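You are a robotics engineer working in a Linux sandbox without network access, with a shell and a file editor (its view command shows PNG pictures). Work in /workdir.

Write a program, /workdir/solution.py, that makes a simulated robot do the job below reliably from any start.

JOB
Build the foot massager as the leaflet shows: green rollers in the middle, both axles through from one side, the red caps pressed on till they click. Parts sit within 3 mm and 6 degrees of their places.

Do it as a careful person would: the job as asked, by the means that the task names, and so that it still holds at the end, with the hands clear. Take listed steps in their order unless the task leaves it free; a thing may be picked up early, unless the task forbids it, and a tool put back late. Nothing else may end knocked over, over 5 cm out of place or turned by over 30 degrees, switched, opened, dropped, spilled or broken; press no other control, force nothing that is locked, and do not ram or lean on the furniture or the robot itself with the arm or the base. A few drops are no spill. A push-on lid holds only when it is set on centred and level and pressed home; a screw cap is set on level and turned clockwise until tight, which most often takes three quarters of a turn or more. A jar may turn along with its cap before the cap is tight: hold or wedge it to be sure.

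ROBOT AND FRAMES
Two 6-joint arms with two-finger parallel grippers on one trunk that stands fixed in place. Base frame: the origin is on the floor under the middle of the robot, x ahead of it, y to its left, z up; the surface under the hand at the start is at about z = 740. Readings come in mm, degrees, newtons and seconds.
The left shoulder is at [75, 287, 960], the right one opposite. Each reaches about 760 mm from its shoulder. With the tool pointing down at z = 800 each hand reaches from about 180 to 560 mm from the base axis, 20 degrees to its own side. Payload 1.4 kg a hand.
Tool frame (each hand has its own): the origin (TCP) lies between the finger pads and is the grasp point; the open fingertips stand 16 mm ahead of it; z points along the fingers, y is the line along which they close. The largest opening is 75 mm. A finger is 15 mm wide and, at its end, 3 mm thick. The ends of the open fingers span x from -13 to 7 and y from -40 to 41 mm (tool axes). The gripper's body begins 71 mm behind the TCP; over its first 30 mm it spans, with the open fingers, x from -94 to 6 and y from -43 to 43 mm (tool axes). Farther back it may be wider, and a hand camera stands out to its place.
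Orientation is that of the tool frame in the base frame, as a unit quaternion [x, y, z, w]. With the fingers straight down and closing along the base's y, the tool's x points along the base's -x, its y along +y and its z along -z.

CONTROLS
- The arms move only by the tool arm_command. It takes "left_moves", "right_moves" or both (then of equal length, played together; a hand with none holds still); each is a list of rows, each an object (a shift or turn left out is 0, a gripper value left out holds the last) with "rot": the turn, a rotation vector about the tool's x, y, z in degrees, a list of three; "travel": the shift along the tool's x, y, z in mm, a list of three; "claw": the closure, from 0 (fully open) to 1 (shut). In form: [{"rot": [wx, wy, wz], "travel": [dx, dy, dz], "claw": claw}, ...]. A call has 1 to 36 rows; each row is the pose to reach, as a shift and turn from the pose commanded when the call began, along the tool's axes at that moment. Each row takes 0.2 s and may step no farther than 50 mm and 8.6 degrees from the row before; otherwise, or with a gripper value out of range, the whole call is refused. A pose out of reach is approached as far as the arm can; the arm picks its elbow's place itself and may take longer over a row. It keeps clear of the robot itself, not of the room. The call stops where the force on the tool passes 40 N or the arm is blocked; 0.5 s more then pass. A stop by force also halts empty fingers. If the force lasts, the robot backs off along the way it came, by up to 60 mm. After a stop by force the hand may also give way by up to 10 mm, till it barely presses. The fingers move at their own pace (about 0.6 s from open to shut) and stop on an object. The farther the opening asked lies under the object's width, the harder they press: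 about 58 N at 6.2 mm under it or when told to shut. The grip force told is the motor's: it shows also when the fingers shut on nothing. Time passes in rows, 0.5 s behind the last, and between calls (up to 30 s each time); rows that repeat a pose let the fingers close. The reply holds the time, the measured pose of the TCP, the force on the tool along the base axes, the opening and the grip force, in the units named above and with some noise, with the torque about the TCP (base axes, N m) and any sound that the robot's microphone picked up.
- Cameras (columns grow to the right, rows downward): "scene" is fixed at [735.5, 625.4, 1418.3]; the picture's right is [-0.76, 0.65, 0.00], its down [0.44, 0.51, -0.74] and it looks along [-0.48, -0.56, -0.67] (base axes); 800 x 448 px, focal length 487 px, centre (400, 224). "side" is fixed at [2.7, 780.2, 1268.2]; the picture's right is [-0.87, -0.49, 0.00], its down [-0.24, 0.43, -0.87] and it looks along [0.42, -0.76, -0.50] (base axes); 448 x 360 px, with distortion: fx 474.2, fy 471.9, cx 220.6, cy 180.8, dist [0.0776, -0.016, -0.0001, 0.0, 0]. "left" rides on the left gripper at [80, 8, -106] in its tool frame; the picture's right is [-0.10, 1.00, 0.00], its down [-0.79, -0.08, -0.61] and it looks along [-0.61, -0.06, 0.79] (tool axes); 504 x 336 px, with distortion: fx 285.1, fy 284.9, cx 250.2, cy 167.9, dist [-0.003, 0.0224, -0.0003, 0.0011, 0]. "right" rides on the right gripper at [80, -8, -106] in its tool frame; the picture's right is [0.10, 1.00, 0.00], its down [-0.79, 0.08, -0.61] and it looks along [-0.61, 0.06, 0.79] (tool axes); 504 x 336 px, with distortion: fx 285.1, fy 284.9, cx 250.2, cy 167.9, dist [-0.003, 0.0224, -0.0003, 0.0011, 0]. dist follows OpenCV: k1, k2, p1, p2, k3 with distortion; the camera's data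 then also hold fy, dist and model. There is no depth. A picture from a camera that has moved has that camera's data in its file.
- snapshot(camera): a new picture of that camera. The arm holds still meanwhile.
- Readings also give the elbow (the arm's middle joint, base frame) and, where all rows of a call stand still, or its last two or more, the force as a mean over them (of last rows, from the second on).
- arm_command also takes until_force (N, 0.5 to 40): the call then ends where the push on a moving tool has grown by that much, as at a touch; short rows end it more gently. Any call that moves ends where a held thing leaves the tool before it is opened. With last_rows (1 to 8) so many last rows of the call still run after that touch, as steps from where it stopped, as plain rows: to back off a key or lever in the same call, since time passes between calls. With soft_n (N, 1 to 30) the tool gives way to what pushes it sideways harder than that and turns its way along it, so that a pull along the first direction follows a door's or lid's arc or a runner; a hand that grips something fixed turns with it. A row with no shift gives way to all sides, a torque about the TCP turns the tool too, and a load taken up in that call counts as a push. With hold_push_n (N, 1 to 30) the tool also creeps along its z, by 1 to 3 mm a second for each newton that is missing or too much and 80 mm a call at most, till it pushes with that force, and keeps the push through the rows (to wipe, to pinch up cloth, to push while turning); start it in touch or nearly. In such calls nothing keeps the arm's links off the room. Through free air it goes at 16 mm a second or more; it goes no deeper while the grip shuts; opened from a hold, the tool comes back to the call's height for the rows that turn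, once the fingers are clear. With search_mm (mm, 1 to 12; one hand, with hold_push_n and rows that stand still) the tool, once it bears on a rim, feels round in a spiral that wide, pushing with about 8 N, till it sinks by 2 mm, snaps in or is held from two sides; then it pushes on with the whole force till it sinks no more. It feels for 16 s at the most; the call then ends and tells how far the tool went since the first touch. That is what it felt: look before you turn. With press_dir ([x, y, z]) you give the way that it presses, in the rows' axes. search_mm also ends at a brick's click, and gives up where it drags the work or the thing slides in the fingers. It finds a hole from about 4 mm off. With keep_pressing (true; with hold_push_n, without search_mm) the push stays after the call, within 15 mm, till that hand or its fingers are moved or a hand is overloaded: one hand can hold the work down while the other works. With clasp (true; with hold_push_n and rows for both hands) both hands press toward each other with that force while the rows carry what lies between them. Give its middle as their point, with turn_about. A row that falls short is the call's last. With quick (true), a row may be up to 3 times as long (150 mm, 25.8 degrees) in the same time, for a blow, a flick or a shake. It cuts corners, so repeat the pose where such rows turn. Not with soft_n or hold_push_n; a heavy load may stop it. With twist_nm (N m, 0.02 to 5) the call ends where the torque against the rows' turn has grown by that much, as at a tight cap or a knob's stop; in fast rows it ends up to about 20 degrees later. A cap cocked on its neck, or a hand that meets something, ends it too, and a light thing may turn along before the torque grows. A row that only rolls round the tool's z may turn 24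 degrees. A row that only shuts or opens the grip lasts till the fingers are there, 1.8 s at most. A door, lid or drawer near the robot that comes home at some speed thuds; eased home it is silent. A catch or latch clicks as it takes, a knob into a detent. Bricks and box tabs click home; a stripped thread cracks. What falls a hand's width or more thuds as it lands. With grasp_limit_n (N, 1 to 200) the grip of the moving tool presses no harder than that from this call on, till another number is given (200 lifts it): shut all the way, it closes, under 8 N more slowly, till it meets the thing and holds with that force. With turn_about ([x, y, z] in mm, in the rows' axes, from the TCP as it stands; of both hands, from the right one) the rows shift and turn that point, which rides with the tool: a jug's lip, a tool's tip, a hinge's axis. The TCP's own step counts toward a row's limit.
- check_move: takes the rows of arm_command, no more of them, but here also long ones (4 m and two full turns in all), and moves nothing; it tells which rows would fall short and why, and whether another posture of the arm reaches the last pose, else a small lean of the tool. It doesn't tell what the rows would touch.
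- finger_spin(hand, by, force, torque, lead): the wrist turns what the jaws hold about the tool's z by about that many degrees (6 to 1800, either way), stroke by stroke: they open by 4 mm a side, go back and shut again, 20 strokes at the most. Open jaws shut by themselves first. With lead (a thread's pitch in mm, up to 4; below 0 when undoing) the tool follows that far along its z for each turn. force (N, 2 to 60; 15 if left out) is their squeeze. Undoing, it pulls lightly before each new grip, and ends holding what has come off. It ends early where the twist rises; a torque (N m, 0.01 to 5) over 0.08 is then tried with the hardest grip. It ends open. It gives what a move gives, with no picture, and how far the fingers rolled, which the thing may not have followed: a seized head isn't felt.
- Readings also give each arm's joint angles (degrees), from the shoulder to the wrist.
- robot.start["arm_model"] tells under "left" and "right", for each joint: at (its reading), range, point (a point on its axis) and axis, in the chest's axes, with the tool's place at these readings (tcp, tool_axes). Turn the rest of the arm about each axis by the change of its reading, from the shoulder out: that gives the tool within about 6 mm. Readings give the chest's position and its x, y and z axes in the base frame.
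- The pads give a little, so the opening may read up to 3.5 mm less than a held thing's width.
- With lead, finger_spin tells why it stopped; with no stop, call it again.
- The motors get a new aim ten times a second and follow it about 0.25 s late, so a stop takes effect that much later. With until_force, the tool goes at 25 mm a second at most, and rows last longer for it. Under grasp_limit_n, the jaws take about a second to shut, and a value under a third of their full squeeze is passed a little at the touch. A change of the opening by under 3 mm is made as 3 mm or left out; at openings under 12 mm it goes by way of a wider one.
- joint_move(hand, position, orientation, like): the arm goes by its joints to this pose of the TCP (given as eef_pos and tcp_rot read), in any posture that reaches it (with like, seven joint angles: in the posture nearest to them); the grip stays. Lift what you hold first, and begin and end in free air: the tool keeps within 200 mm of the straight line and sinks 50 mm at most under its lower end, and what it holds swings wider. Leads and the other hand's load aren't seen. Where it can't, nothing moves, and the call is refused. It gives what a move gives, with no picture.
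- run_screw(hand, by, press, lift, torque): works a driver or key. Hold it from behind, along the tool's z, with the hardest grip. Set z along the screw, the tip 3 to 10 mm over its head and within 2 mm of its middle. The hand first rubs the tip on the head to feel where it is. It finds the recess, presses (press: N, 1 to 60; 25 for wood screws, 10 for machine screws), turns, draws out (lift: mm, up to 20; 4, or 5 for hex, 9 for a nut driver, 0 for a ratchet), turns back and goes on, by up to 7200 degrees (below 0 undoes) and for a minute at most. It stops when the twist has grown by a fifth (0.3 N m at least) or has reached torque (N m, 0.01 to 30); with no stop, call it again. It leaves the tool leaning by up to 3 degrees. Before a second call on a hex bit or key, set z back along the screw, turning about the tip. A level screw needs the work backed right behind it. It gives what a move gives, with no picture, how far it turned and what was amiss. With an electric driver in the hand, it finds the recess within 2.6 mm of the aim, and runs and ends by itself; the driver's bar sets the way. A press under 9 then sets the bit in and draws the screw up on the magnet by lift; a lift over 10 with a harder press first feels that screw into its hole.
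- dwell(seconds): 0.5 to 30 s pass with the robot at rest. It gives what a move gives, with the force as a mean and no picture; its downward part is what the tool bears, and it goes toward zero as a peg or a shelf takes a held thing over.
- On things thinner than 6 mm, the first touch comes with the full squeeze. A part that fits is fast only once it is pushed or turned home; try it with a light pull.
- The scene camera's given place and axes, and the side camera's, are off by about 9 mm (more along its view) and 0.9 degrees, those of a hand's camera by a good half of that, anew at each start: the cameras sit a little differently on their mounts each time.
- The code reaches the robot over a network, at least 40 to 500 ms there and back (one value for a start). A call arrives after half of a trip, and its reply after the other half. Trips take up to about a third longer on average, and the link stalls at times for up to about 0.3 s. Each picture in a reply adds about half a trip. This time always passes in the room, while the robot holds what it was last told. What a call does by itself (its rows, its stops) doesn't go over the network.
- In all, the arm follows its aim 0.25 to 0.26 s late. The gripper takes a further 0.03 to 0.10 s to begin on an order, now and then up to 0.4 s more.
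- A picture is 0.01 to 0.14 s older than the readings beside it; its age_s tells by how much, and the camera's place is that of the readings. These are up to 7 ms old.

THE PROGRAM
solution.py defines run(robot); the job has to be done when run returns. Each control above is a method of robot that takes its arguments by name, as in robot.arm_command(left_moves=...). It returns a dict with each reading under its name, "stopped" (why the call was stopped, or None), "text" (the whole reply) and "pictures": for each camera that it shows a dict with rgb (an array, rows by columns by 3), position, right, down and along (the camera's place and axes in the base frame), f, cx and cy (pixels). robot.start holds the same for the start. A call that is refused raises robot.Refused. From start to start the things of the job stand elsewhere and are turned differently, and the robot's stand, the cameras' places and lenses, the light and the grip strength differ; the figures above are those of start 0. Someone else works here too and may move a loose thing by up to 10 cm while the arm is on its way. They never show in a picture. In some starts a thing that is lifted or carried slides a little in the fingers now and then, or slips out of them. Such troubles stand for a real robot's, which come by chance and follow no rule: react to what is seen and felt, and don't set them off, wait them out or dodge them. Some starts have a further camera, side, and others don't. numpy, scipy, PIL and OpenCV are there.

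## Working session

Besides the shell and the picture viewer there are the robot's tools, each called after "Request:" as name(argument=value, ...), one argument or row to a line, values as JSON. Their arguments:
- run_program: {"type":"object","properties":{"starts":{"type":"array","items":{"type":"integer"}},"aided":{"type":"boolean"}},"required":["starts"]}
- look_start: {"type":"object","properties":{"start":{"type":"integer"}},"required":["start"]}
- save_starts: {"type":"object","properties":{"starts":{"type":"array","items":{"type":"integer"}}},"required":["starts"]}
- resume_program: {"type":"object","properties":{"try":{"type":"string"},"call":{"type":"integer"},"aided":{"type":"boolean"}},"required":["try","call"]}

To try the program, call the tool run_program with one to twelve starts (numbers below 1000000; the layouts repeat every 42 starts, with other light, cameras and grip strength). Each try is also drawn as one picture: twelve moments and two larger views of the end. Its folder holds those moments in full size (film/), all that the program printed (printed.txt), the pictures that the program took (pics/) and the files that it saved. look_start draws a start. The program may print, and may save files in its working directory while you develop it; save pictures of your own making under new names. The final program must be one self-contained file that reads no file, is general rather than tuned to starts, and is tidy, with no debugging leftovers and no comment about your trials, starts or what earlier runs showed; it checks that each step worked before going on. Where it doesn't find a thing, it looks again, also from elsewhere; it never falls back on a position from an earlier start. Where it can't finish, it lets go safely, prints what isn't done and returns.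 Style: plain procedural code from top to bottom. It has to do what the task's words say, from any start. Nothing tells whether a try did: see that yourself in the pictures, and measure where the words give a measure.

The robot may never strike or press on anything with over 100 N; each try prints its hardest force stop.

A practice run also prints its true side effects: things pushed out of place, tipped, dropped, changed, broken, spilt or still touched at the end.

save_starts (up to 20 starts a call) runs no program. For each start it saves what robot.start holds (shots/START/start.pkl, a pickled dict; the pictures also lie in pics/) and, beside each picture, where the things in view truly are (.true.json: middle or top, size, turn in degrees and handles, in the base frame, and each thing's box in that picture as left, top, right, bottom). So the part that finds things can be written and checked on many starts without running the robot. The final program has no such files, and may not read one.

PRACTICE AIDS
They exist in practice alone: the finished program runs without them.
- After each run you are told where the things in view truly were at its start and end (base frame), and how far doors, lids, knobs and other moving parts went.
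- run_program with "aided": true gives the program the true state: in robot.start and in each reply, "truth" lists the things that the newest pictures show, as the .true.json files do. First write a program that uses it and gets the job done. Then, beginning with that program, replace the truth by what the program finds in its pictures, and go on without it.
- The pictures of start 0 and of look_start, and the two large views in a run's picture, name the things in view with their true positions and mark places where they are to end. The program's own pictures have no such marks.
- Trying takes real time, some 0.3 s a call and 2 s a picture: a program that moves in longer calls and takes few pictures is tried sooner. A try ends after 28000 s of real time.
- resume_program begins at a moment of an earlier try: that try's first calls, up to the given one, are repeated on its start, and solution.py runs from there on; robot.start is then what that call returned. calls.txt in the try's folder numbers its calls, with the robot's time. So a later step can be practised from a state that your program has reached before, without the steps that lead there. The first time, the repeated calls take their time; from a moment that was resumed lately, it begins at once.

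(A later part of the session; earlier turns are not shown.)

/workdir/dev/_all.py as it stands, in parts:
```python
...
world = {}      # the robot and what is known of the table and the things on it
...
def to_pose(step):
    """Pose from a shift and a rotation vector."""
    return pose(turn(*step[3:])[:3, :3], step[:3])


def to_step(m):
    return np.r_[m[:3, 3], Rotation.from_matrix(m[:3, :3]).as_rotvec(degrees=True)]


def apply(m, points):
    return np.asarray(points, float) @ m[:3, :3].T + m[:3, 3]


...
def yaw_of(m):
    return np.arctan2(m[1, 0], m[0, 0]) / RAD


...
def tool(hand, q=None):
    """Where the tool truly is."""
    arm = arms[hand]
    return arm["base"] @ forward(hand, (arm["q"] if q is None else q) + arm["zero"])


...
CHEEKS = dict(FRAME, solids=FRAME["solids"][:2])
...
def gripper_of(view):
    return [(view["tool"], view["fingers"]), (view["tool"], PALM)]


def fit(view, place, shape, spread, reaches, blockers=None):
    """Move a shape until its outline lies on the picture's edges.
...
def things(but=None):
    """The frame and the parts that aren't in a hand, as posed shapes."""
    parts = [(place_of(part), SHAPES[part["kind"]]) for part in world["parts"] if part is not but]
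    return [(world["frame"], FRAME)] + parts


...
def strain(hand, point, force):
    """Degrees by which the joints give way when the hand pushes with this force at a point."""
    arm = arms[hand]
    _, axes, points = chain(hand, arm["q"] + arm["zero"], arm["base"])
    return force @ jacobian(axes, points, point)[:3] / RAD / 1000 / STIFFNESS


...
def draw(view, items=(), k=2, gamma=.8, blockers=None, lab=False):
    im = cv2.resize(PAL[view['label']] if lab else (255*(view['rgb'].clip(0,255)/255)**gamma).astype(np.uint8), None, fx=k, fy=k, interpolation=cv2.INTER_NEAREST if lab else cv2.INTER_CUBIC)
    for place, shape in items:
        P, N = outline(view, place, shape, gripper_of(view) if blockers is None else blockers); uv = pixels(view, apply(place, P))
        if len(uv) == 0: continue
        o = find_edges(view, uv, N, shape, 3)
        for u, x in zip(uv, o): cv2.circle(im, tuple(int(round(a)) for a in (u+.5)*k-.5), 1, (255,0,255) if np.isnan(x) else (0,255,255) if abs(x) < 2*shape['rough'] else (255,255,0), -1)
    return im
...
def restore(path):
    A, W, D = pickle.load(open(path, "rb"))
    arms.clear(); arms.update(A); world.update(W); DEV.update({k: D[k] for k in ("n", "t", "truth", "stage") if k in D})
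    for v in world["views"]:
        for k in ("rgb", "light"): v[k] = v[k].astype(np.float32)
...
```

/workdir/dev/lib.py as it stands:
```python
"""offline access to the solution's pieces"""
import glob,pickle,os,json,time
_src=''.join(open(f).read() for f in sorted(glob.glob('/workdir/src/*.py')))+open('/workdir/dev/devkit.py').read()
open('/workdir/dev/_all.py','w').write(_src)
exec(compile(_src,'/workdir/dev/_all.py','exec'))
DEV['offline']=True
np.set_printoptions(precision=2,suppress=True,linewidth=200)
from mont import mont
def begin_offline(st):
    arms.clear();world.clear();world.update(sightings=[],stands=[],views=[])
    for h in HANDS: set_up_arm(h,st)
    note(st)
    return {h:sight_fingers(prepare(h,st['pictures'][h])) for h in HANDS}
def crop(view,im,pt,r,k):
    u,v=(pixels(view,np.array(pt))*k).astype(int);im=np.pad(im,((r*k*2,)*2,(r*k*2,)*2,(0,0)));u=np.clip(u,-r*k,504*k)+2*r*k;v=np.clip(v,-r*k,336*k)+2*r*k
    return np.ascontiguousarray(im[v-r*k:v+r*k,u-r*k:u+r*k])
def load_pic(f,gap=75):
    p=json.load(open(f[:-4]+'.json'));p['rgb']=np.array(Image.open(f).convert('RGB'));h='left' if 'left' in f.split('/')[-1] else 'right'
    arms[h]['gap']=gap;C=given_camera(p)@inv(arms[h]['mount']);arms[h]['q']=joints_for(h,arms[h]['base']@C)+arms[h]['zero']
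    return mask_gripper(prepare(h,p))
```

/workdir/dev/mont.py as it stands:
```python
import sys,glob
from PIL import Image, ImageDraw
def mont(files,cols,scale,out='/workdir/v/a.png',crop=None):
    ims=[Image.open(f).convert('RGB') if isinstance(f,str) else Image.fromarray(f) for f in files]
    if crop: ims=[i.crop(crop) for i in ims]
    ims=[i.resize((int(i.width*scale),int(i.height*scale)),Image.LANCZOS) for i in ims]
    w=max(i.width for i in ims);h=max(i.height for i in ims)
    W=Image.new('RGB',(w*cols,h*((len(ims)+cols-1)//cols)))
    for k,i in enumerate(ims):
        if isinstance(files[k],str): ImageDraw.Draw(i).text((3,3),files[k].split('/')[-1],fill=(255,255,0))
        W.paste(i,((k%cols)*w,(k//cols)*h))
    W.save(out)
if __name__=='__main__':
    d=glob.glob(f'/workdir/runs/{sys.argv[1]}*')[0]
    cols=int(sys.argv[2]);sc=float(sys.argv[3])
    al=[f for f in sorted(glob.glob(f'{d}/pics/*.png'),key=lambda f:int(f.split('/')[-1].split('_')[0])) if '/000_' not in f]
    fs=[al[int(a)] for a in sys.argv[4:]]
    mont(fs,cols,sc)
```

```bash
cd /workdir; grep -h -e squeeze -e TEXT -e HALT runs/029_start14*/log.txt | cut -c1-230 | head -60; cat runs/036*/log.txt | cut -c1-250
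```

```text
[519 996s] squeeze 4 True [ 1.6 -1.2  0.4  0.  -0.1 -0.3] [-7.   1.6  3.   0.6  1.1  0.8] -10.75 [-3.7, 5.0, -1.4] [0.0, -1.9, -0.7]
[520 998s] squeeze 6 True [ 3.7 -2.6  0.6 -0.1 -0.1 -0.5] [-11.    0.3   3.9   0.5   0.8   0.9] -2.32 [-2.1, 6.5, -1.6] [-4.1, -4.0, -0.6]
[521 999s] squeeze 8 True [ 4.7 -3.1  0.7 -0.1 -0.1 -0.5] [-11.7  -0.1   4.1   0.4  -0.2   0.2] 3.79 [-1.6, 10.3, 1.0] [-4.8, -5.9, -0.7]
[522 1001s] squeeze 10 True [ 5.6 -3.7  0.6 -0.2  0.  -0.6] [-12.2  -0.2   4.2   0.3  -0.2   0.2] 5.67 [-2.1, 13.0, 1.4] [-5.5, -7.8, -0.5]
[523 1002s] squeeze 12 True [ 6.2 -4.   0.6 -0.1  0.  -0.7] [-12.5  -0.2   4.2   0.4  -0.4   0.3] 7.14 [1.4, 13.9, 1.2] [-7.4, -9.8, 0.4]
[524 1004s] squeeze 14 True [ 6.8 -4.2 -0.4 -0.2  0.4 -0.6] [-12.9  -0.2   4.3   0.3  -0.3   0.1] 8.05 [-1.2, 16.4, 1.8] [-8.0, -10.8, 0.7]
[525 1005s] squeeze 16 True [ 7.7 -4.4 -0.3 -0.1  0.5 -0.6] [-13.7  -0.2   4.    0.3  -0.6  -0. ] 9.15 [5.9, 17.6, 2.8] [-8.5, -12.0, 1.2]
[526 1006s] squeeze 18 True [ 8.3 -4.7 -0.3 -0.2  0.5 -0.6] [-14.2  -0.2   4.    0.1  -0.7   0. ] 10.80 [3.1, 20.7, 2.6] [-9.7, -15.6, 2.1]
[527 1008s] squeeze 20 True [ 8.9 -4.8 -1.  -0.3  0.7 -0.6] [-14.7  -0.1   4.1   0.1  -0.7  -0. ] 11.99 [2.6, 23.1, 3.8] [-7.9, -17.9, 2.4]
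[528 1009s] squeeze 22 True [ 9.4 -5.1 -1.3 -0.3  0.9 -0.6] [-15.2   0.1   3.9   0.3  -0.8   0.1] 13.01 [3.2, 24.7, 3.5] [-11.3, -19.2, 4.0]
[529 1010s] TEXT ['stopped in row 2 (left hand): the arm was blocked (hand on something outside); the commanded pose is now the measured one']
[529 1010s] HALT stopped in row 2 (left hand): the arm was blocked (hand on something outside); the commanded pose is now the measured one []
[529 1010s] squeeze 24 False [ 3.8 -1.5 -8.2 -0.1  2.7 -0. ] [-8.9  0.2  2.3  0.6 -2.7 -0.4] 14.18 [0.7, 0.9, -0.9] [-0.9, -0.9, 0.5]
[571 1079s] squeeze 4 True [ 1.4 -1.2  0.6  0.  -0.2 -0.2] [-1.3 -0.5  0.3 -0.1  0.2 -0. ] -9.16 [1.7, 4.7, 0.5] [-1.7, -3.1, 0.5]
[572 1081s] squeeze 6 True [ 5.2 -1.9  1.2  0.2 -0.2 -0.5] [-10.    0.3   4.    0.6   1.3   0.7] -6.59 [1.8, 5.7, 1.4] [-2.0, -3.8, -0.6]
[573 1082s] squeeze 8 True [ 6.3 -2.7  1.7  0.  -0.3 -0.5] [-11.    0.3   4.1   0.4   0.1   0.1] 5.76 [-0.5, 10.4, 0.4] [-6.7, -7.2, -0.2]
[574 1084s] squeeze 10 True [ 7.2 -3.1  1.9  0.1 -0.3 -0.6] [-11.7   0.2   4.3   0.3  -0.2   0.1] 8.11 [6.6, 9.8, 0.5] [-6.4, -9.7, -1.0]
[575 1085s] squeeze 12 True [ 7.8 -3.3  1.6  0.  -0.2 -0.6] [-12.2   0.1   4.3   0.1  -0.3   0.2] 9.76 [5.0, 12.5, 1.4] [-8.9, -11.3, 1.1]
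[576 1086s] squeeze 14 True [ 8.4 -3.4  1.6  0.1 -0.1 -0.6] [-12.7  -0.    4.3  -0.   -0.4   0.1] 10.89 [1.3, 16.0, 1.3] [-7.9, -13.3, 1.7]
[577 1088s] squeeze 16 True [ 9.2 -3.8  1.3  0.1  0.1 -0.7] [-13.1   0.1   4.3   0.   -0.5  -0. ] 11.97 [7.6, 16.6, 3.2] [-7.3, -15.1, 2.0]
[578 1089s] squeeze 18 True [ 9.8 -3.6 -0.   0.1  0.5 -0.5] [-13.9  -0.    4.2   0.1  -1.    0.1] 13.32 [5.6, 18.9, 3.0] [-10.6, -17.3, 2.4]
[579 1090s] squeeze 20 True [10.5 -4.3  0.1  0.   0.5 -0.7] [-14.3  -0.1   4.    0.2  -1.2  -0.1] 14.81 [2.2, 22.4, 1.4] [-8.6, -18.8, 2.4]
[580 1092s] HALT None ['left hand out of reach, approached as far as the arm can: row 1 (row 1: the arm would meet the other arm; short by 9.0 mm and 1.0 degrees)']
[580 1092s] squeeze 22 False [10.5 -3.7 -0.6  0.   0.9 -0.5] [-15.2  -0.1   4.3   0.2  -1.   -0.1] 16.05 [10.7, 19.7, 2.1] [-9.6, -20.3, 4.5]
[585 1102s] TEXT ['stopped in row 8 (right hand): the arm was blocked; the commanded pose is now the measured one']
[585 1102s] HALT stopped in row 8 (right hand): the arm was blocked; the commanded pose is now the measured one []
[618 1159s] squeeze 4 True [ 1.4 -0.8  0.9  0.1 -0.1 -0.2] [-9.1  2.5  4.1  0.7  2.   0.7] -12.43 [3.9, 4.8, 0.5] [-2.2, -2.3, -1.6]
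[619 1160s] squeeze 6 True [ 2.3 -0.6 -0.1  0.1  0.2 -0.1] [-10.2   1.9   4.7   0.3   1.   -0.3] -2.35 [3.2, 6.6, 1.5] [-4.4, -5.7, 0.1]
[620 1162s] squeeze 8 True [ 3.  -1.4 -0.3  0.1  0.4 -0.2] [-10.7   2.1   4.7   0.4   0.6  -0.3] -0.15 [6.4, 8.7, 2.3] [-6.6, -7.0, 0.0]
[621 1163s] squeeze 10 True [ 3.5 -1.2 -1.5  0.   0.8 -0. ] [-11.4   2.    5.1   0.5   0.4  -0.2] 1.07 [5.8, 10.2, 1.9] [-6.7, -8.3, 0.7]
[622 1164s] squeeze 12 True [ 4.  -1.2 -3.  -0.   1.1  0. ] [-12.2   2.    5.4   0.6   0.3  -0.1] 2.45 [-0.8, 14.7, 1.7] [-5.7, -10.0, 0.4]
[623 1166s] squeeze 14 True [ 4.9 -1.7 -2.9  0.   1.2 -0.1] [-12.5   1.9   5.2   0.4  -0.2  -0.2] 3.79 [5.1, 14.5, 2.6] [-7.3, -10.6, 0.9]
[624 1167s] squeeze 16 True [ 5.6 -1.6 -2.9  0.   1.2 -0.1] [-13.1   1.9   5.4   0.5  -0.2  -0.3] 5.07 [5.7, 17.0, 3.0] [-5.5, -12.8, 2.1]
[625 1169s] squeeze 18 True [ 6.2 -1.8 -3.5  0.   1.4 -0. ] [-13.9   1.6   5.7   0.5  -0.2  -0.2] 6.27 [7.4, 18.4, 2.7] [-7.6, -14.6, 2.9]
[626 1170s] squeeze 20 True [ 7.2 -2.5 -3.5 -0.   1.4 -0.1] [-14.3   1.5   5.8   0.5  -0.2  -0.3] 7.80 [5.8, 20.1, 2.9] [-9.3, -17.1, 2.9]
[627 1171s] squeeze 22 True [ 7.6 -2.3 -4.2 -0.1  1.7 -0. ] [-15.3   1.3   5.8   0.7  -0.6  -0.2] 9.16 [4.4, 23.4, 3.9] [-11.4, -18.3, 3.4]
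[628 1172s] TEXT ['stopped in row 1 (left hand): the arm was blocked (hand on something outside); the commanded pose is now the measured one']
[628 1172s] HALT stopped in row 1 (left hand): the arm was blocked (hand on something outside); the commanded pose is now the measured one []
[628 1172s] squeeze 24 False [  0.7   2.3 -12.8   0.2   3.8   0.7] [-7.1 -1.7  2.4  0.2 -2.8 -0.6] 10.64 [1.0, 0.5, -0.4] [-0.2, -0.2, 1.0]
[675 1249s] squeeze 4 True [ 3.5 -1.3  0.7  0.2 -0.3 -0.3] [-5.9  0.4  2.4  0.1  1.3  0.5] -6.12 [2.5, 3.2, 1.6] [-1.6, -2.5, -1.1]
[676 1250s] squeeze 6 True [ 4.2 -1.2  1.   0.3 -0.4 -0.2] [-6.6 -0.2  2.4 -0.2  1.  -0.3] 3.03 [1.3, 7.0, 1.0] [-4.1, -6.1, -1.0]
[677 1252s] squeeze 8 True [ 5.  -1.3  1.2  0.3 -0.3 -0.2] [-6.8 -0.3  3.   0.   0.  -0.2] 4.42 [2.2, 8.8, 0.9] [-6.2, -7.1, -0.6]
[678 1253s] squeeze 10 True [ 5.6 -2.   1.2  0.3 -0.3 -0.4] [-7.3 -0.3  3.3  0.1 -0.5 -0.3] 5.68 [2.3, 11.6, 0.6] [-4.9, -8.6, -1.2]
[679 1254s] squeeze 12 True [ 6.5 -2.3  0.7  0.   0.  -0.3] [-7.7 -0.4  3.7  0.2 -0.7 -0.6] 6.84 [4.6, 12.3, 1.0] [-5.2, -11.0, -0.5]
[680 1256s] squeeze 14 True [ 7.1 -2.7  0.1  0.1  0.2 -0.3] [-8.3 -0.5  3.7  0.1 -0.6 -0.5] 8.22 [5.5, 14.4, 2.1] [-6.0, -12.2, 0.0]
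[681 1257s] squeeze 16 True [ 7.8 -2.8 -0.3 -0.   0.3 -0.3] [-9.  -0.6  3.7  0.2 -0.6 -0.4] 9.36 [2.2, 17.3, 1.2] [-7.0, -13.8, 0.1]
[682 1259s] squeeze 18 True [ 8.5 -3.2 -1.  -0.   0.6 -0.4] [-9.5 -0.7  3.8  0.2 -0.7 -0.3] 10.82 [2.6, 19.4, 1.4] [-9.2, -15.2, -0.9]
[683 1260s] squeeze 20 True [ 9.1 -3.9 -0.8 -0.   0.6 -0.5] [-10.5  -0.8   3.1  -0.1  -0.7  -0.3] 12.02 [5.5, 20.6, 1.3] [-12.0, -17.1, 0.5]
[684 1261s] HALT None ['left hand out of reach, approached as far as the arm can: row 1 (row 1: the arm would meet the other arm; short by 8.0 mm and 1.0 degrees)']
[684 1261s] squeeze 22 False [ 9.1 -3.5 -1.6 -0.2  0.8 -0.3] [-11.2  -0.8   3.1   0.3  -1.2  -0.2] 13.71 [5.4, 21.6, 2.1] [-12.0, -18.9, 0.6]
[709 1310s] HALT None ['left hand out of reach, approached as far as the arm can: row 1 (row 1: the arm would meet the other arm; short by 26.0 mm and 4.0 degrees)']
[710 1311s] HALT None ['right hand out of reach, approached as far as the arm can: row 1 (row 1: the arm would meet the other arm; short by 16.0 mm and 5.0 degrees)']
[629 984s] before [ 0.  0.  0. -0. -0. -0.] [-0.  0.  0.  0. -0.  0.] [-1.4, 0.7, 0.7] [-1.8, -1.9, 0.3] lead [5, 3]
[637 994s] TEXT ['stopped in row 3 (right hand): the arm was blocked; the commanded pose is now the measured one']
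[637 994s] 0 0 12 lag [-60.5   4.6  52.3] [80.1 15.2] F [-12.8   1.6   2.5] 13.10 dq [  1.4  -1.2  -3.2 -10.2  -3.3   0.2] left 10.70
[637 994s] 0 0 13 lag [-64.8   4.5  57.1] [86.5 16.5] F [-12.5   1.    2.1] 12.70 dq [  1.5  -1.3  -3.5 -11.   -3.7   0.1] left 10.70
[638 996s] relaxed [ 4.1 -2.1 -0.9  0.2  0.4 -0.8] [-2.3  1.   1.5  0.  -2.4 -0.9] [-0.3, 0.8, 0.6] [-0.3, 0.2, -0.1] lead [2, 3]
[639 996s]        frame [345.0, 93.0, 767.0] -110.0 stee[ -2.  -32.6  35. ] stee[-2.5 33.1 35. ] axle[92.4 32.6 36. ]86
[655 1015s] TEXT ['heard: snap']
[667 1029s] TEXT ['heard: pop']
[668 1030s] TEXT ['stopped in row 2 (left hand): the arm was blocked (hand on something outside); the commanded pose is now the measured one']
[668 1030s] 0.60 0 33 lag [-105.   -12.3   75.5] [129.9  26.4] F [-33.2   1.3 -12.3] 35.50 dq [  3.7   1.7  -5.6 -20.4  -7.4   0.3] left 30.90
[668 1030s] 0.60 0 34 lag [-107.6  -13.3   78.4] [133.8  27.5] F [-34.8   1.7 -14.1] 37.60 dq [  3.8   1.7  -5.6 -21.3  -7.8   0.2] left 30.70
[669 1032s] relaxed [  2.8  -3.4 -11.1   0.3   3.5  -1.3] [-5.6  0.2  0.8  0.3 -3.5 -1.3] [-0.4, 0.3, -0.4] [0.1, -1.2, 1.2] lead [2, 3]
[670 1032s]        frame [345.0, 93.0, 767.0] -110.0 stee[ -2.  -32.6  35. ] stee[-3.4 32.8 35. ] axle[89.3 32.5 36. ]87
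[691 1058s] TEXT ['heard: snap']
[693 1060s] TEXT ['heard: pop', 'stopped in row 2 (right hand): the force on the tool passed its limit at 40 N (the readings are from after the stop); the commanded pose is now the measured one']
[693 1060s] 1.00 0 27 lag [-58.8 -15.3  14.4] [62.4 13.7] F [-26.9  -0.4 -24.4] 36.30 dq [  3.1   3.9  -2.3 -13.1  -4.7  -0.4] left 26.00
[693 1060s] 1.00 0 28 lag [-61.3 -16.3  15. ] [65.1 14.2] F [-28.3   0.7 -23.6] 36.90 dq [  3.3   4.1  -2.5 -13.5  -4.8  -0.4] left 26.80
[694 1062s] relaxed [ 3.7 -3.2 -8.7  0.5  2.8 -1.2] [-6.1 -1.3 -0.4 -0.6 -2.3 -1. ] [0.3, 1.2, 0.8] [-0.5, -1.6, 3.7] lead [2, 3]
[695 1062s]        frame [345.0, 93.0, 767.0] -110.0 stee[ -2.  -32.6  35. ] stee[-2.5 33.1 35. ] axle[89.3 32.5 35. ]
[713 1084s] TEXT ['heard: snap']
[721 1094s] TEXT ['heard: pop', 'stopped in row 3 (right hand): the arm was blocked (hand on something outside); the commanded pose is now the measured one']
[721 1094s] 0.30 -0.25 30 lag [-109.2  -37.9   94.4] [149.2  29.7] F [-30.4  -3.2  -5.3] 31.00 dq [  4.9  -0.5  -6.1 -18.7 -12.2   1.1] left 29.30
[721 1094s] 0.30 -0.25 31 lag [-112.   -39.8   98. ] [154.   30.7] F [-31.1  -4.4  -6.3] 32.00 dq [  5.1  -0.5  -6.3 -19.4 -12.6   1.1] left 32.10
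[722 1096s] relaxed [  2.8  -3.7 -10.6   0.5   3.4  -1.4] [-6.5 -0.7  0.4  1.4 -3.5 -1.2] [0.5, 0.3, 0.0] [-0.4, -1.2, 0.6] lead [2, 3]
[723 1096s]        frame [345.0, 93.0, 767.0] -110.0 stee[ -1.6 -33.6  35. ] stee[-2.5 33.1 35. ] axle[88.7 31.2 35. ]89
[733 1109s] TEXT ['stopped in row 3 (right hand): the arm was blocked; the commanded pose is now the measured one']
[733 1109s] 0.30 0.25 14 lag [-61.3  18.3  53.7] [83.5 15.9] F [-13.    2.8  -1.5] 13.40 dq [  0.8  -0.9  -3.6 -11.1  -1.1  -0.6] left 12.90
[733 1109s] 0.30 0.25 15 lag [-65.1  19.4  58. ] [89.3 16.9] F [-13.6   2.1  -2. ] 13.90 dq [  0.8  -0.9  -3.9 -11.8  -1.2  -0.6] left 14.00
[734 1111s] relaxed [ 4.3 -2.8 -4.5  0.6  1.6 -1.2] [-6.2 -0.5  0.2 -0.8 -1.3 -0.6] [-0.1, 1.3, 0.4] [0.0, 0.2, 1.3] lead [2, 3]
[735 1111s]        frame [345.0, 93.0, 767.0] -110.0 stee[ -1.6 -33.6  35. ] stee[-2.5 33.1 35. ] axle[89.3 32.5 35. ]91
```

```bash
cd /workdir; ls runs/023_start0 runs/023_start0/pics | head -80; grep -e squeeze runs/023_start0/log.txt | cut -c1-200 | head -40; cat src/c_vision.py | sed -n 1,234p
```

```text
runs/023_start0:
calls.txt
d473_held.pkl
film
film.png
log.txt
o455_look0.jpg
o455_look1.jpg
o473_held0.jpg
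o473_held1.jpg
o475_head.jpg
pics
printed.txt
solution.py
state_failed.pkl
texts.txt

runs/023_start0/pics:
507_right.json
507_right.png
509_right.json
509_right.png
523_right.json
523_right.png
526_left.json
526_left.png
528_left.json
528_left.png
530_left.json
530_left.png
542_right.json
542_right.png
544_right.json
544_right.png
546_right.json
546_right.png
548_right.json
548_right.png
550_right.json
550_right.png
552_right.json
552_right.png
554_right.json
554_right.png
556_right.json
556_right.png
558_right.json
558_right.png
560_right.json
560_right.png
562_right.json
562_right.png
564_right.json
564_right.png
566_right.json
566_right.png
568_right.json
568_right.png
570_right.json
570_right.png
573_right.json
573_right.png
575_right.json
575_right.png
577_right.json
577_right.png
579_right.json
579_right.png
581_right.json
581_right.png
[492 776s] squeeze 4 True [ 1.2 -0.3  0.4  0.1 -0.1 -0.1] [-3.1  0.2  1.7  0.1  0.7  0.2] 0.00 [-0.4, 2.8, 0.0] [-0.1, -2.4, -2.2]
[494 778s] squeeze 6 True [ 3.4 -1.7  0.6  0.1 -0.1 -0.4] [-5.9 -0.5  2.2  0.5  0.6  0.6] 4.11 [0.6, 5.3, 0.8] [-2.2, -3.8, -2.8]
[496 779s] squeeze 8 True [ 4.2 -1.2  0.8  0.2 -0.1 -0.4] [-6.9 -0.4  2.1  0.3  0.1  0.2] 9.19 [4.3, 5.6, 0.0] [-4.1, -7.5, -1.5]
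[498 780s] squeeze 10 True [ 4.6 -1.1  0.5  0.2 -0.  -0.4] [-7.2  0.3  2.1  0.1 -0.7 -0.1] 11.05 [1.9, 8.9, -0.4] [-4.9, -9.9, -0.9]
[500 782s] squeeze 12 True [ 5.4 -1.1  0.2  0.3  0.1 -0.4] [-7.7  0.1  1.9  0.4 -0.9 -0.1] 11.91 [0.4, 11.7, 0.0] [-1.8, -7.6, -2.0]
[502 783s] squeeze 14 True [ 5.8 -1.  -0.1  0.3  0.2 -0.4] [-8.1  0.4  1.9  0.4 -0.9 -0.2] 13.37 [3.4, 12.7, 0.0] [-4.2, -9.7, 0.2]
[504 784s] squeeze 16 True [ 6.1 -1.1  0.2  0.3  0.2 -0.5] [-8.5  0.7  2.2  0.5 -0.8 -0.2] 14.06 [2.1, 13.5, -0.6] [-5.2, -11.7, 0.5]
[506 785s] squeeze 18 True [ 6.8 -0.7  0.1  0.4  0.3 -0.4] [-9.1  0.8  2.4  0.4 -0.7 -0.1] 14.80 [2.8, 15.8, 0.1] [-7.7, -14.1, 0.4]
[508 787s] squeeze 20 True [ 7.2 -0.6 -0.3  0.5  0.5 -0.5] [-10.4   1.3   2.4   0.4  -0.5  -0.2] 16.08 [5.0, 16.7, -0.8] [-8.1, -15.7, 1.0]
[510 788s] squeeze 22 True [ 7.6 -0.3 -1.2  0.4  0.8 -0.3] [-11.    1.3   3.    0.4  -0.5  -0.2] 17.76 [4.6, 18.5, -0.2] [-8.2, -18.7, 0.4]
[512 789s] squeeze 24 True [ 7.9  0.2 -0.8  0.5  0.7 -0.4] [-11.6   1.7   2.9   0.1  -0.7  -0.2] 18.78 [8.1, 17.9, -1.2] [-8.7, -22.5, 1.9]
[514 790s] squeeze 26 True [ 8.3  0.  -1.2  0.6  0.9 -0.4] [-12.    1.8   2.7   0.1  -0.6  -0.3] 19.67 [5.1, 19.4, 0.5] [-9.2, -22.9, 2.5]
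[516 792s] squeeze 28 True [ 9.2  0.4 -1.2  0.6  0.8 -0.4] [-12.5   2.    2.8   0.1  -0.6  -0.3] 20.59 [6.7, 21.8, 1.4] [-10.1, -25.2, 3.2]
[518 793s] squeeze 30 True [ 9.6  0.3 -1.   0.7  0.8 -0.5] [-13.    1.8   2.9   0.2  -0.5  -0.3] 21.87 [7.9, 23.1, 0.4] [-8.5, -27.5, 3.9]
[520 794s] squeeze 32 True [10.2  0.9 -0.2  0.8  0.7 -0.4] [-13.4   1.9   3.    0.2  -0.5  -0.3] 22.81 [10.6, 24.2, 0.0] [-11.4, -29.5, 3.4]
[522 796s] squeeze 34 False [ 3.4 -3.8 -9.3  0.4  2.8 -0.9] [-6.  -1.1  0.1 -0.3 -2.9 -0.4] 23.80 [1.2, 2.2, 2.0] [-0.6, 0.0, -1.0]
# ---------------------------------------------------------------- pictures

def prepare(hand, given):
    """Balance a picture on the blue of the table and sort its pixels by colour."""
    arm = arms[hand]
    rgb = np.asarray(given["rgb"], np.float32)
    smooth = cv2.GaussianBlur(rgb, (0, 0), 0.9) + 2
    red, blue = np.log(smooth[..., 0] / smooth[..., 1]), np.log(smooth[..., 2] / smooth[..., 1])
    lit = smooth[..., 1] > 45
    if "cast" in arm:
        table = lit & (np.hypot(red - arm["cast"][0], blue - arm["cast"][1]) < 0.08)
    else:
        table = lit & (blue - red > np.percentile((blue - red)[lit], 96) - 0.1)
    if "cast" not in arm or table.mean() > 0.15:
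        found = np.array([np.median(red[table]), np.median(blue[table]), np.median(smooth[..., 1][table])])
        arm["cast"] = 0.7 * arm.get("cast", found) + 0.3 * found
    red_cast, blue_cast = arm["cast"][0] + 0.19, arm["cast"][1] - 0.18
    red, blue = red - red_cast, blue - blue_cast
    label = np.full(red.shape, GREY, np.uint8)
    label[(blue - red > 0.2) & (blue > 0.05)] = TABLE
    label[(red - blue > 0.3) & (red > 0.05)] = WOOD
    label[(red > 0.12 - 0.52 * blue) & (red > 0.24) & (blue < -0.05)] = BROWN
    label[red > 0.58 - 0.25 * blue] = RED
    label[(red < -0.16) & (blue < -0.22)] = GREEN
    label[smooth.max(axis=2) < 18] = DARK
    q = inverse(hand, given_camera(given) @ inv(arm["mount"]), arm["q"])
    return aim(dict(hand=hand, label=label, q=arm["q"] if q is None else q + arm["play"],
                    fingers=fingers(arm["gap"]),
                    rgb=rgb * np.exp([-red_cast, 0, -blue_cast]).astype(np.float32),
                    light=smooth[..., 1] / np.float32(arm["cast"][2]),
                    focus=np.array([given["f"], given.get("fy", given["f"])]),
                    centre=np.array([given["cx"], given["cy"]]), dist=np.array(given.get("dist", np.zeros(5)))))


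def aim(view):
    """Work out from the present calibration where a picture was taken."""
    view["tool"] = tool(view["hand"], view["q"])
    view["camera"] = view["tool"] @ mount(view["hand"])
    view["eye"] = inv(view["camera"])
    return view


def mask_gripper(view):
    """Mark the hand's own fingers, whose glossy faces mirror the table."""
    own = area(view, view["tool"], view["fingers"]) | area(view, view["tool"], PALM)
    view["label"][(cv2.erode(own, np.ones((3, 3), np.uint8)) > 0) & (view["label"] == TABLE)] = GREY
    view["gripper"] = cv2.dilate(own, np.ones((9, 9), np.uint8)) > 0
    return view


def snap(hand):
    return mask_gripper(prepare(hand, world["robot"].snapshot(camera=hand)["pictures"][hand]))


def pixels(view, points):
    points = apply(view["eye"], points)
    depth = np.maximum(points[..., 2], 5.0)
    x, y = points[..., 0] / depth, points[..., 1] / depth
    k1, k2, p1, p2, k3 = view["dist"]
    r = np.minimum(x * x + y * y, 1.5)
    scale = 1 + r * (k1 + r * (k2 + r * k3))
    return np.stack([x * scale + 2 * p1 * x * y + p2 * (r + 2 * x * x),
                     y * scale + p1 * (r + 2 * y * y) + 2 * p2 * x * y], -1) * view["focus"] + view["centre"]


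def lookup(image, uv, outside=0):
    """Values of an image at the nearest pixels."""
    column, row = np.round(uv[..., 0]).astype(int), np.round(uv[..., 1]).astype(int)
    inside = (column >= 0) & (column < image.shape[1]) & (row >= 0) & (row < image.shape[0])
    return np.where(inside, image[row * inside, column * inside], outside)


def area(view, place, shape):
    """The pixels that a shape covers."""
    covered = np.zeros(view["label"].shape, np.uint8)
    for corners, _ in shape["solids"]:
        uv = np.round(np.clip(pixels(view, apply(place, corners)), -9999, 9999)).astype(np.int32)
        cv2.fillConvexPoly(covered, cv2.convexHull(uv), 1)
    return covered


def hidden(view, points, blockers):
    """Which points lie behind one of the posed shapes."""
    behind = np.zeros(len(points), bool)
    for place, shape in blockers:
        origin = apply(inv(place), view["camera"][:3, 3])
        rays = apply(inv(place), points) - origin
        for _, planes in shape["solids"]:
            rate = rays @ planes[:, :3].T + 1e-9
            crossing = (1.2 - planes[:, :3] @ origin - planes[:, 3]) / rate
            behind |= np.where(rate < 0, crossing, 0).max(1) < np.where(rate > 0, crossing, 1).min(1)
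    return behind


# ---------------------------------------------------------------- fitting outlines

NUDGES = np.array([to_pose(0.01 * row) for row in np.vstack([np.zeros(6), np.eye(6)])])
VIEW_ERROR = np.diag(np.square([0.7, 0.7, 0.7, 0.15, 0.15, 0.15]))


def outline(view, place, shape, blockers=()):
    """The visible points of a shape's outline, in its own frame, with their normals in the picture."""
    hulls = []
    for corners, _ in shape["solids"]:
        uv = pixels(view, apply(place, corners))
        order = cv2.convexHull(uv.astype(np.float32), returnPoints=False)[:, 0]
        edge = np.roll(uv[order], -1, 0) - uv[order]
        length = np.maximum(norm(edge, axis=1), 1e-6)
        hulls.append((corners[order], uv[order], length, edge[:, ::-1] * [1, -1] / length[:, None]))
    points, normals = [], []
    for i, (corners, _, length, normal) in enumerate(hulls):
        ends = np.cumsum(length)
        along = np.arange(0, ends[-1], max(3.0, ends[-1] / 400))
        k = np.searchsorted(ends, along)
        share = ((ends[k] - along) / length[k])[:, None]
        point = corners[k] * share + np.roll(corners, -1, 0)[k] * (1 - share)
        beyond = pixels(view, apply(place, point)) + 2 * normal[k]
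        keep = np.ones(len(k), bool)
        for j, (_, uv, _, out) in enumerate(hulls):
            if j != i:
                keep &= (beyond @ out.T - (uv * out).sum(1)).max(1) > 1
        points.append(point[keep])
        normals.append(normal[k][keep])
    points, normals = np.concatenate(points), np.concatenate(normals)
    placed = apply(place, points)
    keep = ~hidden(view, placed, blockers) & (lookup(view["light"], pixels(view, placed)) > 0)
    return points[keep], normals[keep]


def find_edges(view, uv, normals, shape, reach):
    """Along each normal, the offset of the nearest change from an inside to an outside colour."""
    steps = np.arange(-reach - 4, reach + 4.1, 0.5)
    lines = (uv[:, None] + steps[:, None] * normals[:, None]).astype(np.float32)
    label = lookup(view["label"], lines, 255)
    count = len(steps) - 16
    within, without = np.isin(label, shape["inside"]), np.isin(label, shape["outside"])
    votes = np.minimum(sum(within[:, i:i + count].astype(int) for i in range(1, 6)),
                       sum(without[:, i:i + count].astype(int) for i in range(11, 16)))
    sharp = sum(within[:, i:i + count].astype(int) + without[:, 16 - i:16 - i + count] for i in range(1, 8))
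    score = np.where(votes >= 4, sharp - 4 * abs(steps[8:-8]) / reach, -9)
    best = score.argmax(1)
    rows = np.arange(len(uv))
    colour = cv2.remap(view["rgb"], lines[..., 0], lines[..., 1], cv2.INTER_LINEAR)
    window = colour[rows[:, None], best[:, None] + np.arange(2, 15)]
    window = window - 0.85 * window.mean(2, keepdims=True)
    first, last = window[:, :2].mean(1, keepdims=True), window[:, -2:].mean(1, keepdims=True)
    share = ((window - last) * (first - last)).sum(2) / (((first - last) ** 2).sum(2) + 1e-6)
    offset = steps[best + 3] - 0.25 + 0.5 * np.clip(share[:, 1:-1], -0.2, 1.2).sum(1)
    return np.where(score[rows, best] > -9, offset, np.nan)


def clearance(points, bodies):
    """Roughly the least distance from these points to the posed shapes."""
    least = 50.0
    for place, shape in bodies:
        local = apply(inv(place), points)
        for corners, planes in shape["solids"]:
            near = local[((local > corners.min(0) - least) & (local < corners.max(0) + least)).all(1)]
            least = (near @ planes[:, :3].T + planes[:, 3]).max(1).min(initial=max(least, 0))
            if least <= 0:
                return 0.0
    return least


def gripper_of(view):
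    return [(view["tool"], view["fingers"]), (view["tool"], PALM)]


def fit(view, place, shape, spread, reaches, blockers=None):
    """Move a shape until its outline lies on the picture's edges.

    spread says how far it may move along and about its own axes, reaches how many pixels away
    edges are sought in each round. Gives the pose, the number of outline points that lie on an
    edge, their share beside those that the colours contradict and the pose's information matrix.
    """
    blockers = gripper_of(view) if blockers is None else blockers
    prior, stiff = place, np.diag(1 / np.square(spread))
    for reach in reaches:
        points, normals = outline(view, place, shape, blockers)
        uv = pixels(view, apply(place, points))
        offset = find_edges(view, uv, normals, shape, reach) if len(points) else np.array([])
        seen = ~np.isnan(offset)
        wrong = (np.isin(lookup(view["label"], uv - 3 * normals), shape["outside"])
                 | np.isin(lookup(view["label"], uv + 4 * normals), shape["inside"]))
        if seen.sum() < 6:
            return dict(place=prior, agree=0, share=0.0, information=np.zeros((6, 6)))
        points, normals = points[seen], normals[seen]
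        target = (uv[seen] * normals).sum(1) + offset[seen]
        scale = max(shape["rough"], reach / 5)
        for _ in range(4):
            nudged = place @ NUDGES
            now = (pixels(view, points @ nudged[:, :3, :3].transpose(0, 2, 1) + nudged[:, None, :3, 3]) * normals).sum(2)
            slope, error = (now[1:] - now[0]) / 0.01, target - now[0]
            weight = 1 / (1 + (error / scale) ** 2) / (2.5 * scale) ** 2
            information = (slope * weight) @ slope.T
            pull = slope @ (error * weight) - stiff @ to_step(inv(prior) @ place)
            place = place @ to_pose(np.linalg.solve(information + stiff, pull))
    near = abs(error) < 2 * scale
    wrong[seen] = ~near
    return dict(place=place, agree=near.sum(), share=near.sum() / (near.sum() + wrong.sum()), information=information)


def fuse(place, spread, fits):
    """Join fits that began at the same pose, allowing for an error in each camera's place."""
    stiff = np.diag(1 / np.square(spread))
    total, pull = stiff.copy(), np.zeros(6)
    for found in fits:
        soften = inv(np.eye(6) + found["information"] @ VIEW_ERROR)
        total += soften @ found["information"]
        pull += soften @ (found["information"] + stiff) @ to_step(inv(place) @ found["place"])
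    return place @ to_pose(np.linalg.solve(total, pull))


def slide(view, place, shape, reach):
    """Shift a shape, at its height, to where it covers its own colour best. Also gives a score."""
    body = area(view, place, shape)
    if body.sum() < 20:
        return place, -np.inf
    rim = cv2.dilate(body, np.ones((11, 11), np.uint8)) - body
    x, y, width, height = cv2.boundingRect(body + rim)
    own = (np.isin(view["label"], shape["inside"]) & ~view["gripper"]).astype(np.float32)
    foreign = (np.isin(view["label"], shape["outside"]) & ~view["gripper"]).astype(np.float32)
    score = 0
    for image, stencil in ((0.5 * own - foreign, body), (0.5 * (foreign - own), rim)):
        image = np.pad(image, reach)[y:y + height + 2 * reach, x:x + width + 2 * reach]
        score = score + cv2.matchTemplate(image, stencil[y:y + height, x:x + width].astype(np.float32), cv2.TM_CCORR)
    row, column = np.unravel_index(score.argmax(), score.shape)
    ray = apply(view["eye"], place[:3, 3])
    ray[:2] += (np.array([column, row]) - reach) / view["focus"] * ray[2]
    ray = view["camera"][:3, :3] @ ray
    origin = view["camera"][:3, 3]
    return pose(place[:3, :3], origin + ray * (place[2, 3] - origin[2]) / ray[2]), score.max() / body.sum()
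```

```bash
cd /workdir; cat > dev/t50.py <<'EOF'
import sys; sys.path.insert(0,'/workdir/dev')
from lib import *
restore('/workdir/runs/023_start0/state_failed.pkl')
F=world['frame']; print(F[:3,3], yaw_of(F))
place=F; ims=[]; first=None
for i,n in enumerate(list(range(542,571,2))+[573]):
    v=load_pic(f'/workdir/runs/023_start0/pics/{n}_right.png',21)
    others=things()[1:]
    r=fit(v,place,CHEEKS,[5,5,5,2,2,2],[8,5,3,2,2],gripper_of(v)+others)
    place=r['place']
    if first is None: first=place; T0=v['tool']
    # true tool relative to the frame
    rel=inv(place)@v['tool']; rel0=inv(first)@T0
    d=to_step(rel@inv(rel0)); 
    dr=to_step(inv(F)@v['tool']@inv(T0)@F)
    f=4+2*i
    st=strain('right',apply(F,(87,33,35)),-f*F[:3,0])
    print(f,r['agree'],round(r['share'],2),'frame seen',to_step(inv(first)@place),'true rot',d[3:],'read rot',dr[3:],'true pos',rel[:3,3],'strain',st)
    if i in(0,8,14): ims.append(draw(v,[(place,CHEEKS)]))
mont(ims)
EOF
python3 dev/t50.py
```

```text
[327.69  -2.57 740.  ] -104.99921018395412
4 115 0.97 frame seen [-0.  0.  0. -0.  0.  0.] true rot [0. 0. 0.] read rot [-0. -0. -0.] true pos [110.76  32.6   44.92] strain [ 0.65 -0.42 -0.94 -2.12 -1.56 -0.02]
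6 122 0.96 frame seen [-0.03 -0.29  0.08  0.1   0.16 -0.05] true rot [-0.08 -0.17  0.13] read rot [ 0.02 -0.01  0.08] true pos [106.73  33.48  44.9 ] strain [ 0.98 -0.63 -1.43 -3.22 -2.31 -0.03]
8 122 0.95 frame seen [-0.25 -0.12  0.53  0.09  0.33 -0.  ] true rot [-0.2  -0.44  0.05] read rot [-0.11 -0.11  0.04] true pos [102.97  34.08  45.72] strain [ 1.3  -0.85 -1.92 -4.34 -3.06 -0.02]
10 130 0.98 frame seen [-0.63  0.46  1.11  0.22  0.38 -0.09] true rot [-0.24  0.23  0.35] read rot [-0.02  0.6   0.26] true pos [100.3   33.99  46.59] strain [ 1.63 -1.06 -2.4  -5.45 -3.8  -0.02]
12 134 0.95 frame seen [ 0.84  0.22  1.2   0.3   0.51 -0.41] true rot [-0.02 -0.04  1.02] read rot [0.29 0.47 0.62] true pos [95.88 33.82 47.04] strain [ 1.95 -1.29 -2.92 -6.62 -4.55 -0.07]
14 132 0.94 frame seen [-0.02  0.4   1.42  0.38  0.63 -0.46] true rot [-0.21 -0.64  0.59] read rot [ 0.17 -0.01  0.13] true pos [95.58 34.01 46.91] strain [ 2.28 -1.51 -3.42 -7.79 -5.3  -0.05]
16 127 0.92 frame seen [-0.37  0.85  1.91  0.48  0.61 -0.56] true rot [-0.51 -1.41  0.49] read rot [-0.03 -0.8  -0.07] true pos [95.18 34.29 46.57] strain [ 2.6  -1.73 -3.93 -9.   -6.07 -0.03]
18 127 0.92 frame seen [-0.91  1.27  2.06  0.51  0.88 -0.5 ] true rot [-0.26 -1.86  0.31] read rot [ 0.24 -0.98 -0.2 ] true pos [95.04 34.03 46.51] strain [  2.93  -1.96  -4.44 -10.16  -6.8   -0.01]
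20 127 0.93 frame seen [-1.29  1.43  2.11  0.48  0.89 -0.37] true rot [-0.18 -1.82  0.14] read rot [ 0.29 -0.93 -0.24] true pos [95.17 33.98 46.59] strain [  3.26  -2.18  -4.93 -11.29  -7.55   0.01]
22 133 0.95 frame seen [-1.67  1.56  2.91  0.6   1.   -0.56] true rot [-0.29 -1.84  0.36] read rot [ 0.31 -0.85 -0.2 ] true pos [94.79 34.17 46.47] strain [  3.58  -2.4   -5.43 -12.45  -8.32   0.01]
24 130 0.94 frame seen [-2.11  1.79  3.09  0.61  1.08 -0.52] true rot [-0.3  -1.87  0.31] read rot [ 0.3  -0.78 -0.21] true pos [94.73 34.18 46.57] strain [  3.91  -2.61  -5.92 -13.58  -9.06   0.03]
26 126 0.93 frame seen [-2.62  1.91  3.09  0.66  1.06 -0.39] true rot [-0.43 -1.71  0.18] read rot [ 0.22 -0.65 -0.22] true pos [93.93 34.09 46.4 ] strain [  4.23  -2.84  -6.42 -14.72  -9.77   0.05]
28 128 0.93 frame seen [-3.12  1.67  3.43  0.68  1.13 -0.23] true rot [-0.45 -1.76  0.08] read rot [ 0.22 -0.63 -0.16] true pos [93.92 34.03 46.59] strain [  4.56  -3.06  -6.93 -15.9  -10.53   0.04]
30 133 0.92 frame seen [-3.53  2.04  3.63  0.7   1.31 -0.24] true rot [-0.7  -2.1   0.04] read rot [-0.   -0.79 -0.21] true pos [93.7  33.98 46.54] strain [  4.88  -3.28  -7.42 -17.05 -11.27   0.07]
32 130 0.94 frame seen [-4.11  2.27  3.87  0.77  1.4  -0.28] true rot [-0.75 -2.12  0.05] read rot [ 0.   -0.71 -0.24] true pos [93.68 34.01 46.5 ] strain [  5.21  -3.5   -7.91 -18.18 -12.     0.09]
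34 130 0.94 frame seen [-4.56  2.58  4.02  0.78  1.44 -0.21] true rot [-0.77 -2.11 -0.07] read rot [ 0.   -0.67 -0.29] true pos [93.74 33.92 46.48] strain [  5.53  -3.72  -8.41 -19.32 -12.73   0.13]Traceback (most recent call last):
  File "/workdir/dev/t50.py", line 20, in <module>
    mont(ims)
    ~~~~^^^^^
TypeError: mont() missing 2 required positional arguments: 'cols' and 'scale'
```

```bash
cd /workdir; cat > dev/t50.py <<'EOF'
import sys; sys.path.insert(0,'/workdir/dev')
from lib import *
from scipy.optimize import least_squares
restore('/workdir/runs/023_start0/state_failed.pkl')
F=world['frame']; print(F[:3,3], yaw_of(F))
place=F; data=[]
for i,n in enumerate(list(range(542,571,2))+[573]):
    v=load_pic(f'/workdir/runs/023_start0/pics/{n}_right.png',21)
    others=things()[1:]
    r=fit(v,place,CHEEKS,[5,5,5,2,2,2],[8,5,3,2,2],gripper_of(v)+others)
    place=r['place']; f=4+2*i
    st=strain('right',apply(F,(87,33,35)),-f*F[:3,0])
    data.append((v['q'],inv(v['tool'])@place,st))
def res(p,mode):
    k={0:np.full(6,p[6]),1:np.r_[[p[6]]*3,[p[7]]*3],2:np.r_[p[6],p[7],p[7],[p[8]]*3]}[mode]
    out=[]
    for q,rel,st in data[3:]:
        d=to_step(inv(F@to_pose(p[:6]))@tool('right',q-k*st)@rel); d[0]*=0.2; out+=list(d*[1,1,1,3,3,3])
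    return out
for mode in (0,1,2):
    s=least_squares(res,np.zeros(7+mode),args=(mode,)); print(mode,np.round(s.x[6:],3),np.sqrt(np.mean(s.fun**2)))
    print(s.fun.reshape(-1,6)[::3])
EOF
python3 dev/t50.py
```

```text
[327.69  -2.57 740.  ] -104.99921018395412Traceback (most recent call last):
  File "/workdir/dev/t50.py", line 21, in <module>
    s=least_squares(res,np.zeros(7+mode),args=(mode,)); print(mode,np.round(s.x[6:],3),np.sqrt(np.mean(s.fun**2)))
    return func(*args, **kwargs)
    vector_fun = VectorFunction(
        fun_wrapped,
    ...<6 lines>...
        workers=workers
    )
    self._update_fun()
    ~~~~~~~~~~~~~~~~^^
    self.f = self.fun_wrapped(xp_copy(self.x))
             ~~~~~~~~~~~~~~~~^^^^^^^^^^^^^^^^^
    return np.atleast_1d(self.fun(x))
                         ~~~~~~~~^^^
    return self.f(x, *self.args, **self.kwargs)
           ~~~~~~^^^^^^^^^^^^^^^^^^^^^^^^^^^^^^
  File "/workdir/dev/t50.py", line 15, in res
    k={0:np.full(6,p[6]),1:np.r_[[p[6]]*3,[p[7]]*3],2:np.r_[p[6],p[7],p[7],[p[8]]*3]}[mode]
                                           ~^^^
IndexError: index 7 is out of bounds for axis 0 with size 7
```

```bash
cd /workdir; sed -i 's/^def res(p,mode):/def res(p,mode):\n    p=np.r_[p,0,0]/' dev/t50.py; python3 dev/t50.py
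```

```text
[327.69  -2.57 740.  ] -104.99921018395412
0 [0.04] 0.27607837326381596
[[-0.26 -0.32  0.36 -0.4  -0.35  1.34]
 [ 0.05 -0.25  0.25  0.1  -0.37 -0.32]
 [ 0.04  0.15  0.3   0.16  0.14 -0.57]
 [-0.   -0.07 -0.11  0.08 -0.12  0.17]
 [-0.05  0.51 -0.44  0.08  0.15 -0.  ]]
1 [0.03 0.05] 0.2723923440148335
[[-0.25 -0.35  0.3  -0.47 -0.21  1.32]
 [ 0.06 -0.26  0.21  0.07 -0.29 -0.33]
 [ 0.04  0.15  0.29  0.16  0.14 -0.57]
 [-0.01 -0.05 -0.08  0.11 -0.2   0.18]
 [-0.05  0.53 -0.37  0.15  0.    0.02]]
2 [-0.02  0.02  0.06] 0.2314739786473769
[[-0.19  0.14  0.22 -0.51 -0.21  1.05]
 [ 0.09 -0.02  0.18  0.05 -0.3  -0.47]
 [ 0.04  0.15  0.3   0.16  0.14 -0.57]
 [-0.04 -0.3  -0.04  0.13 -0.19  0.31]
 [-0.12  0.05 -0.3   0.19  0.    0.29]]
```

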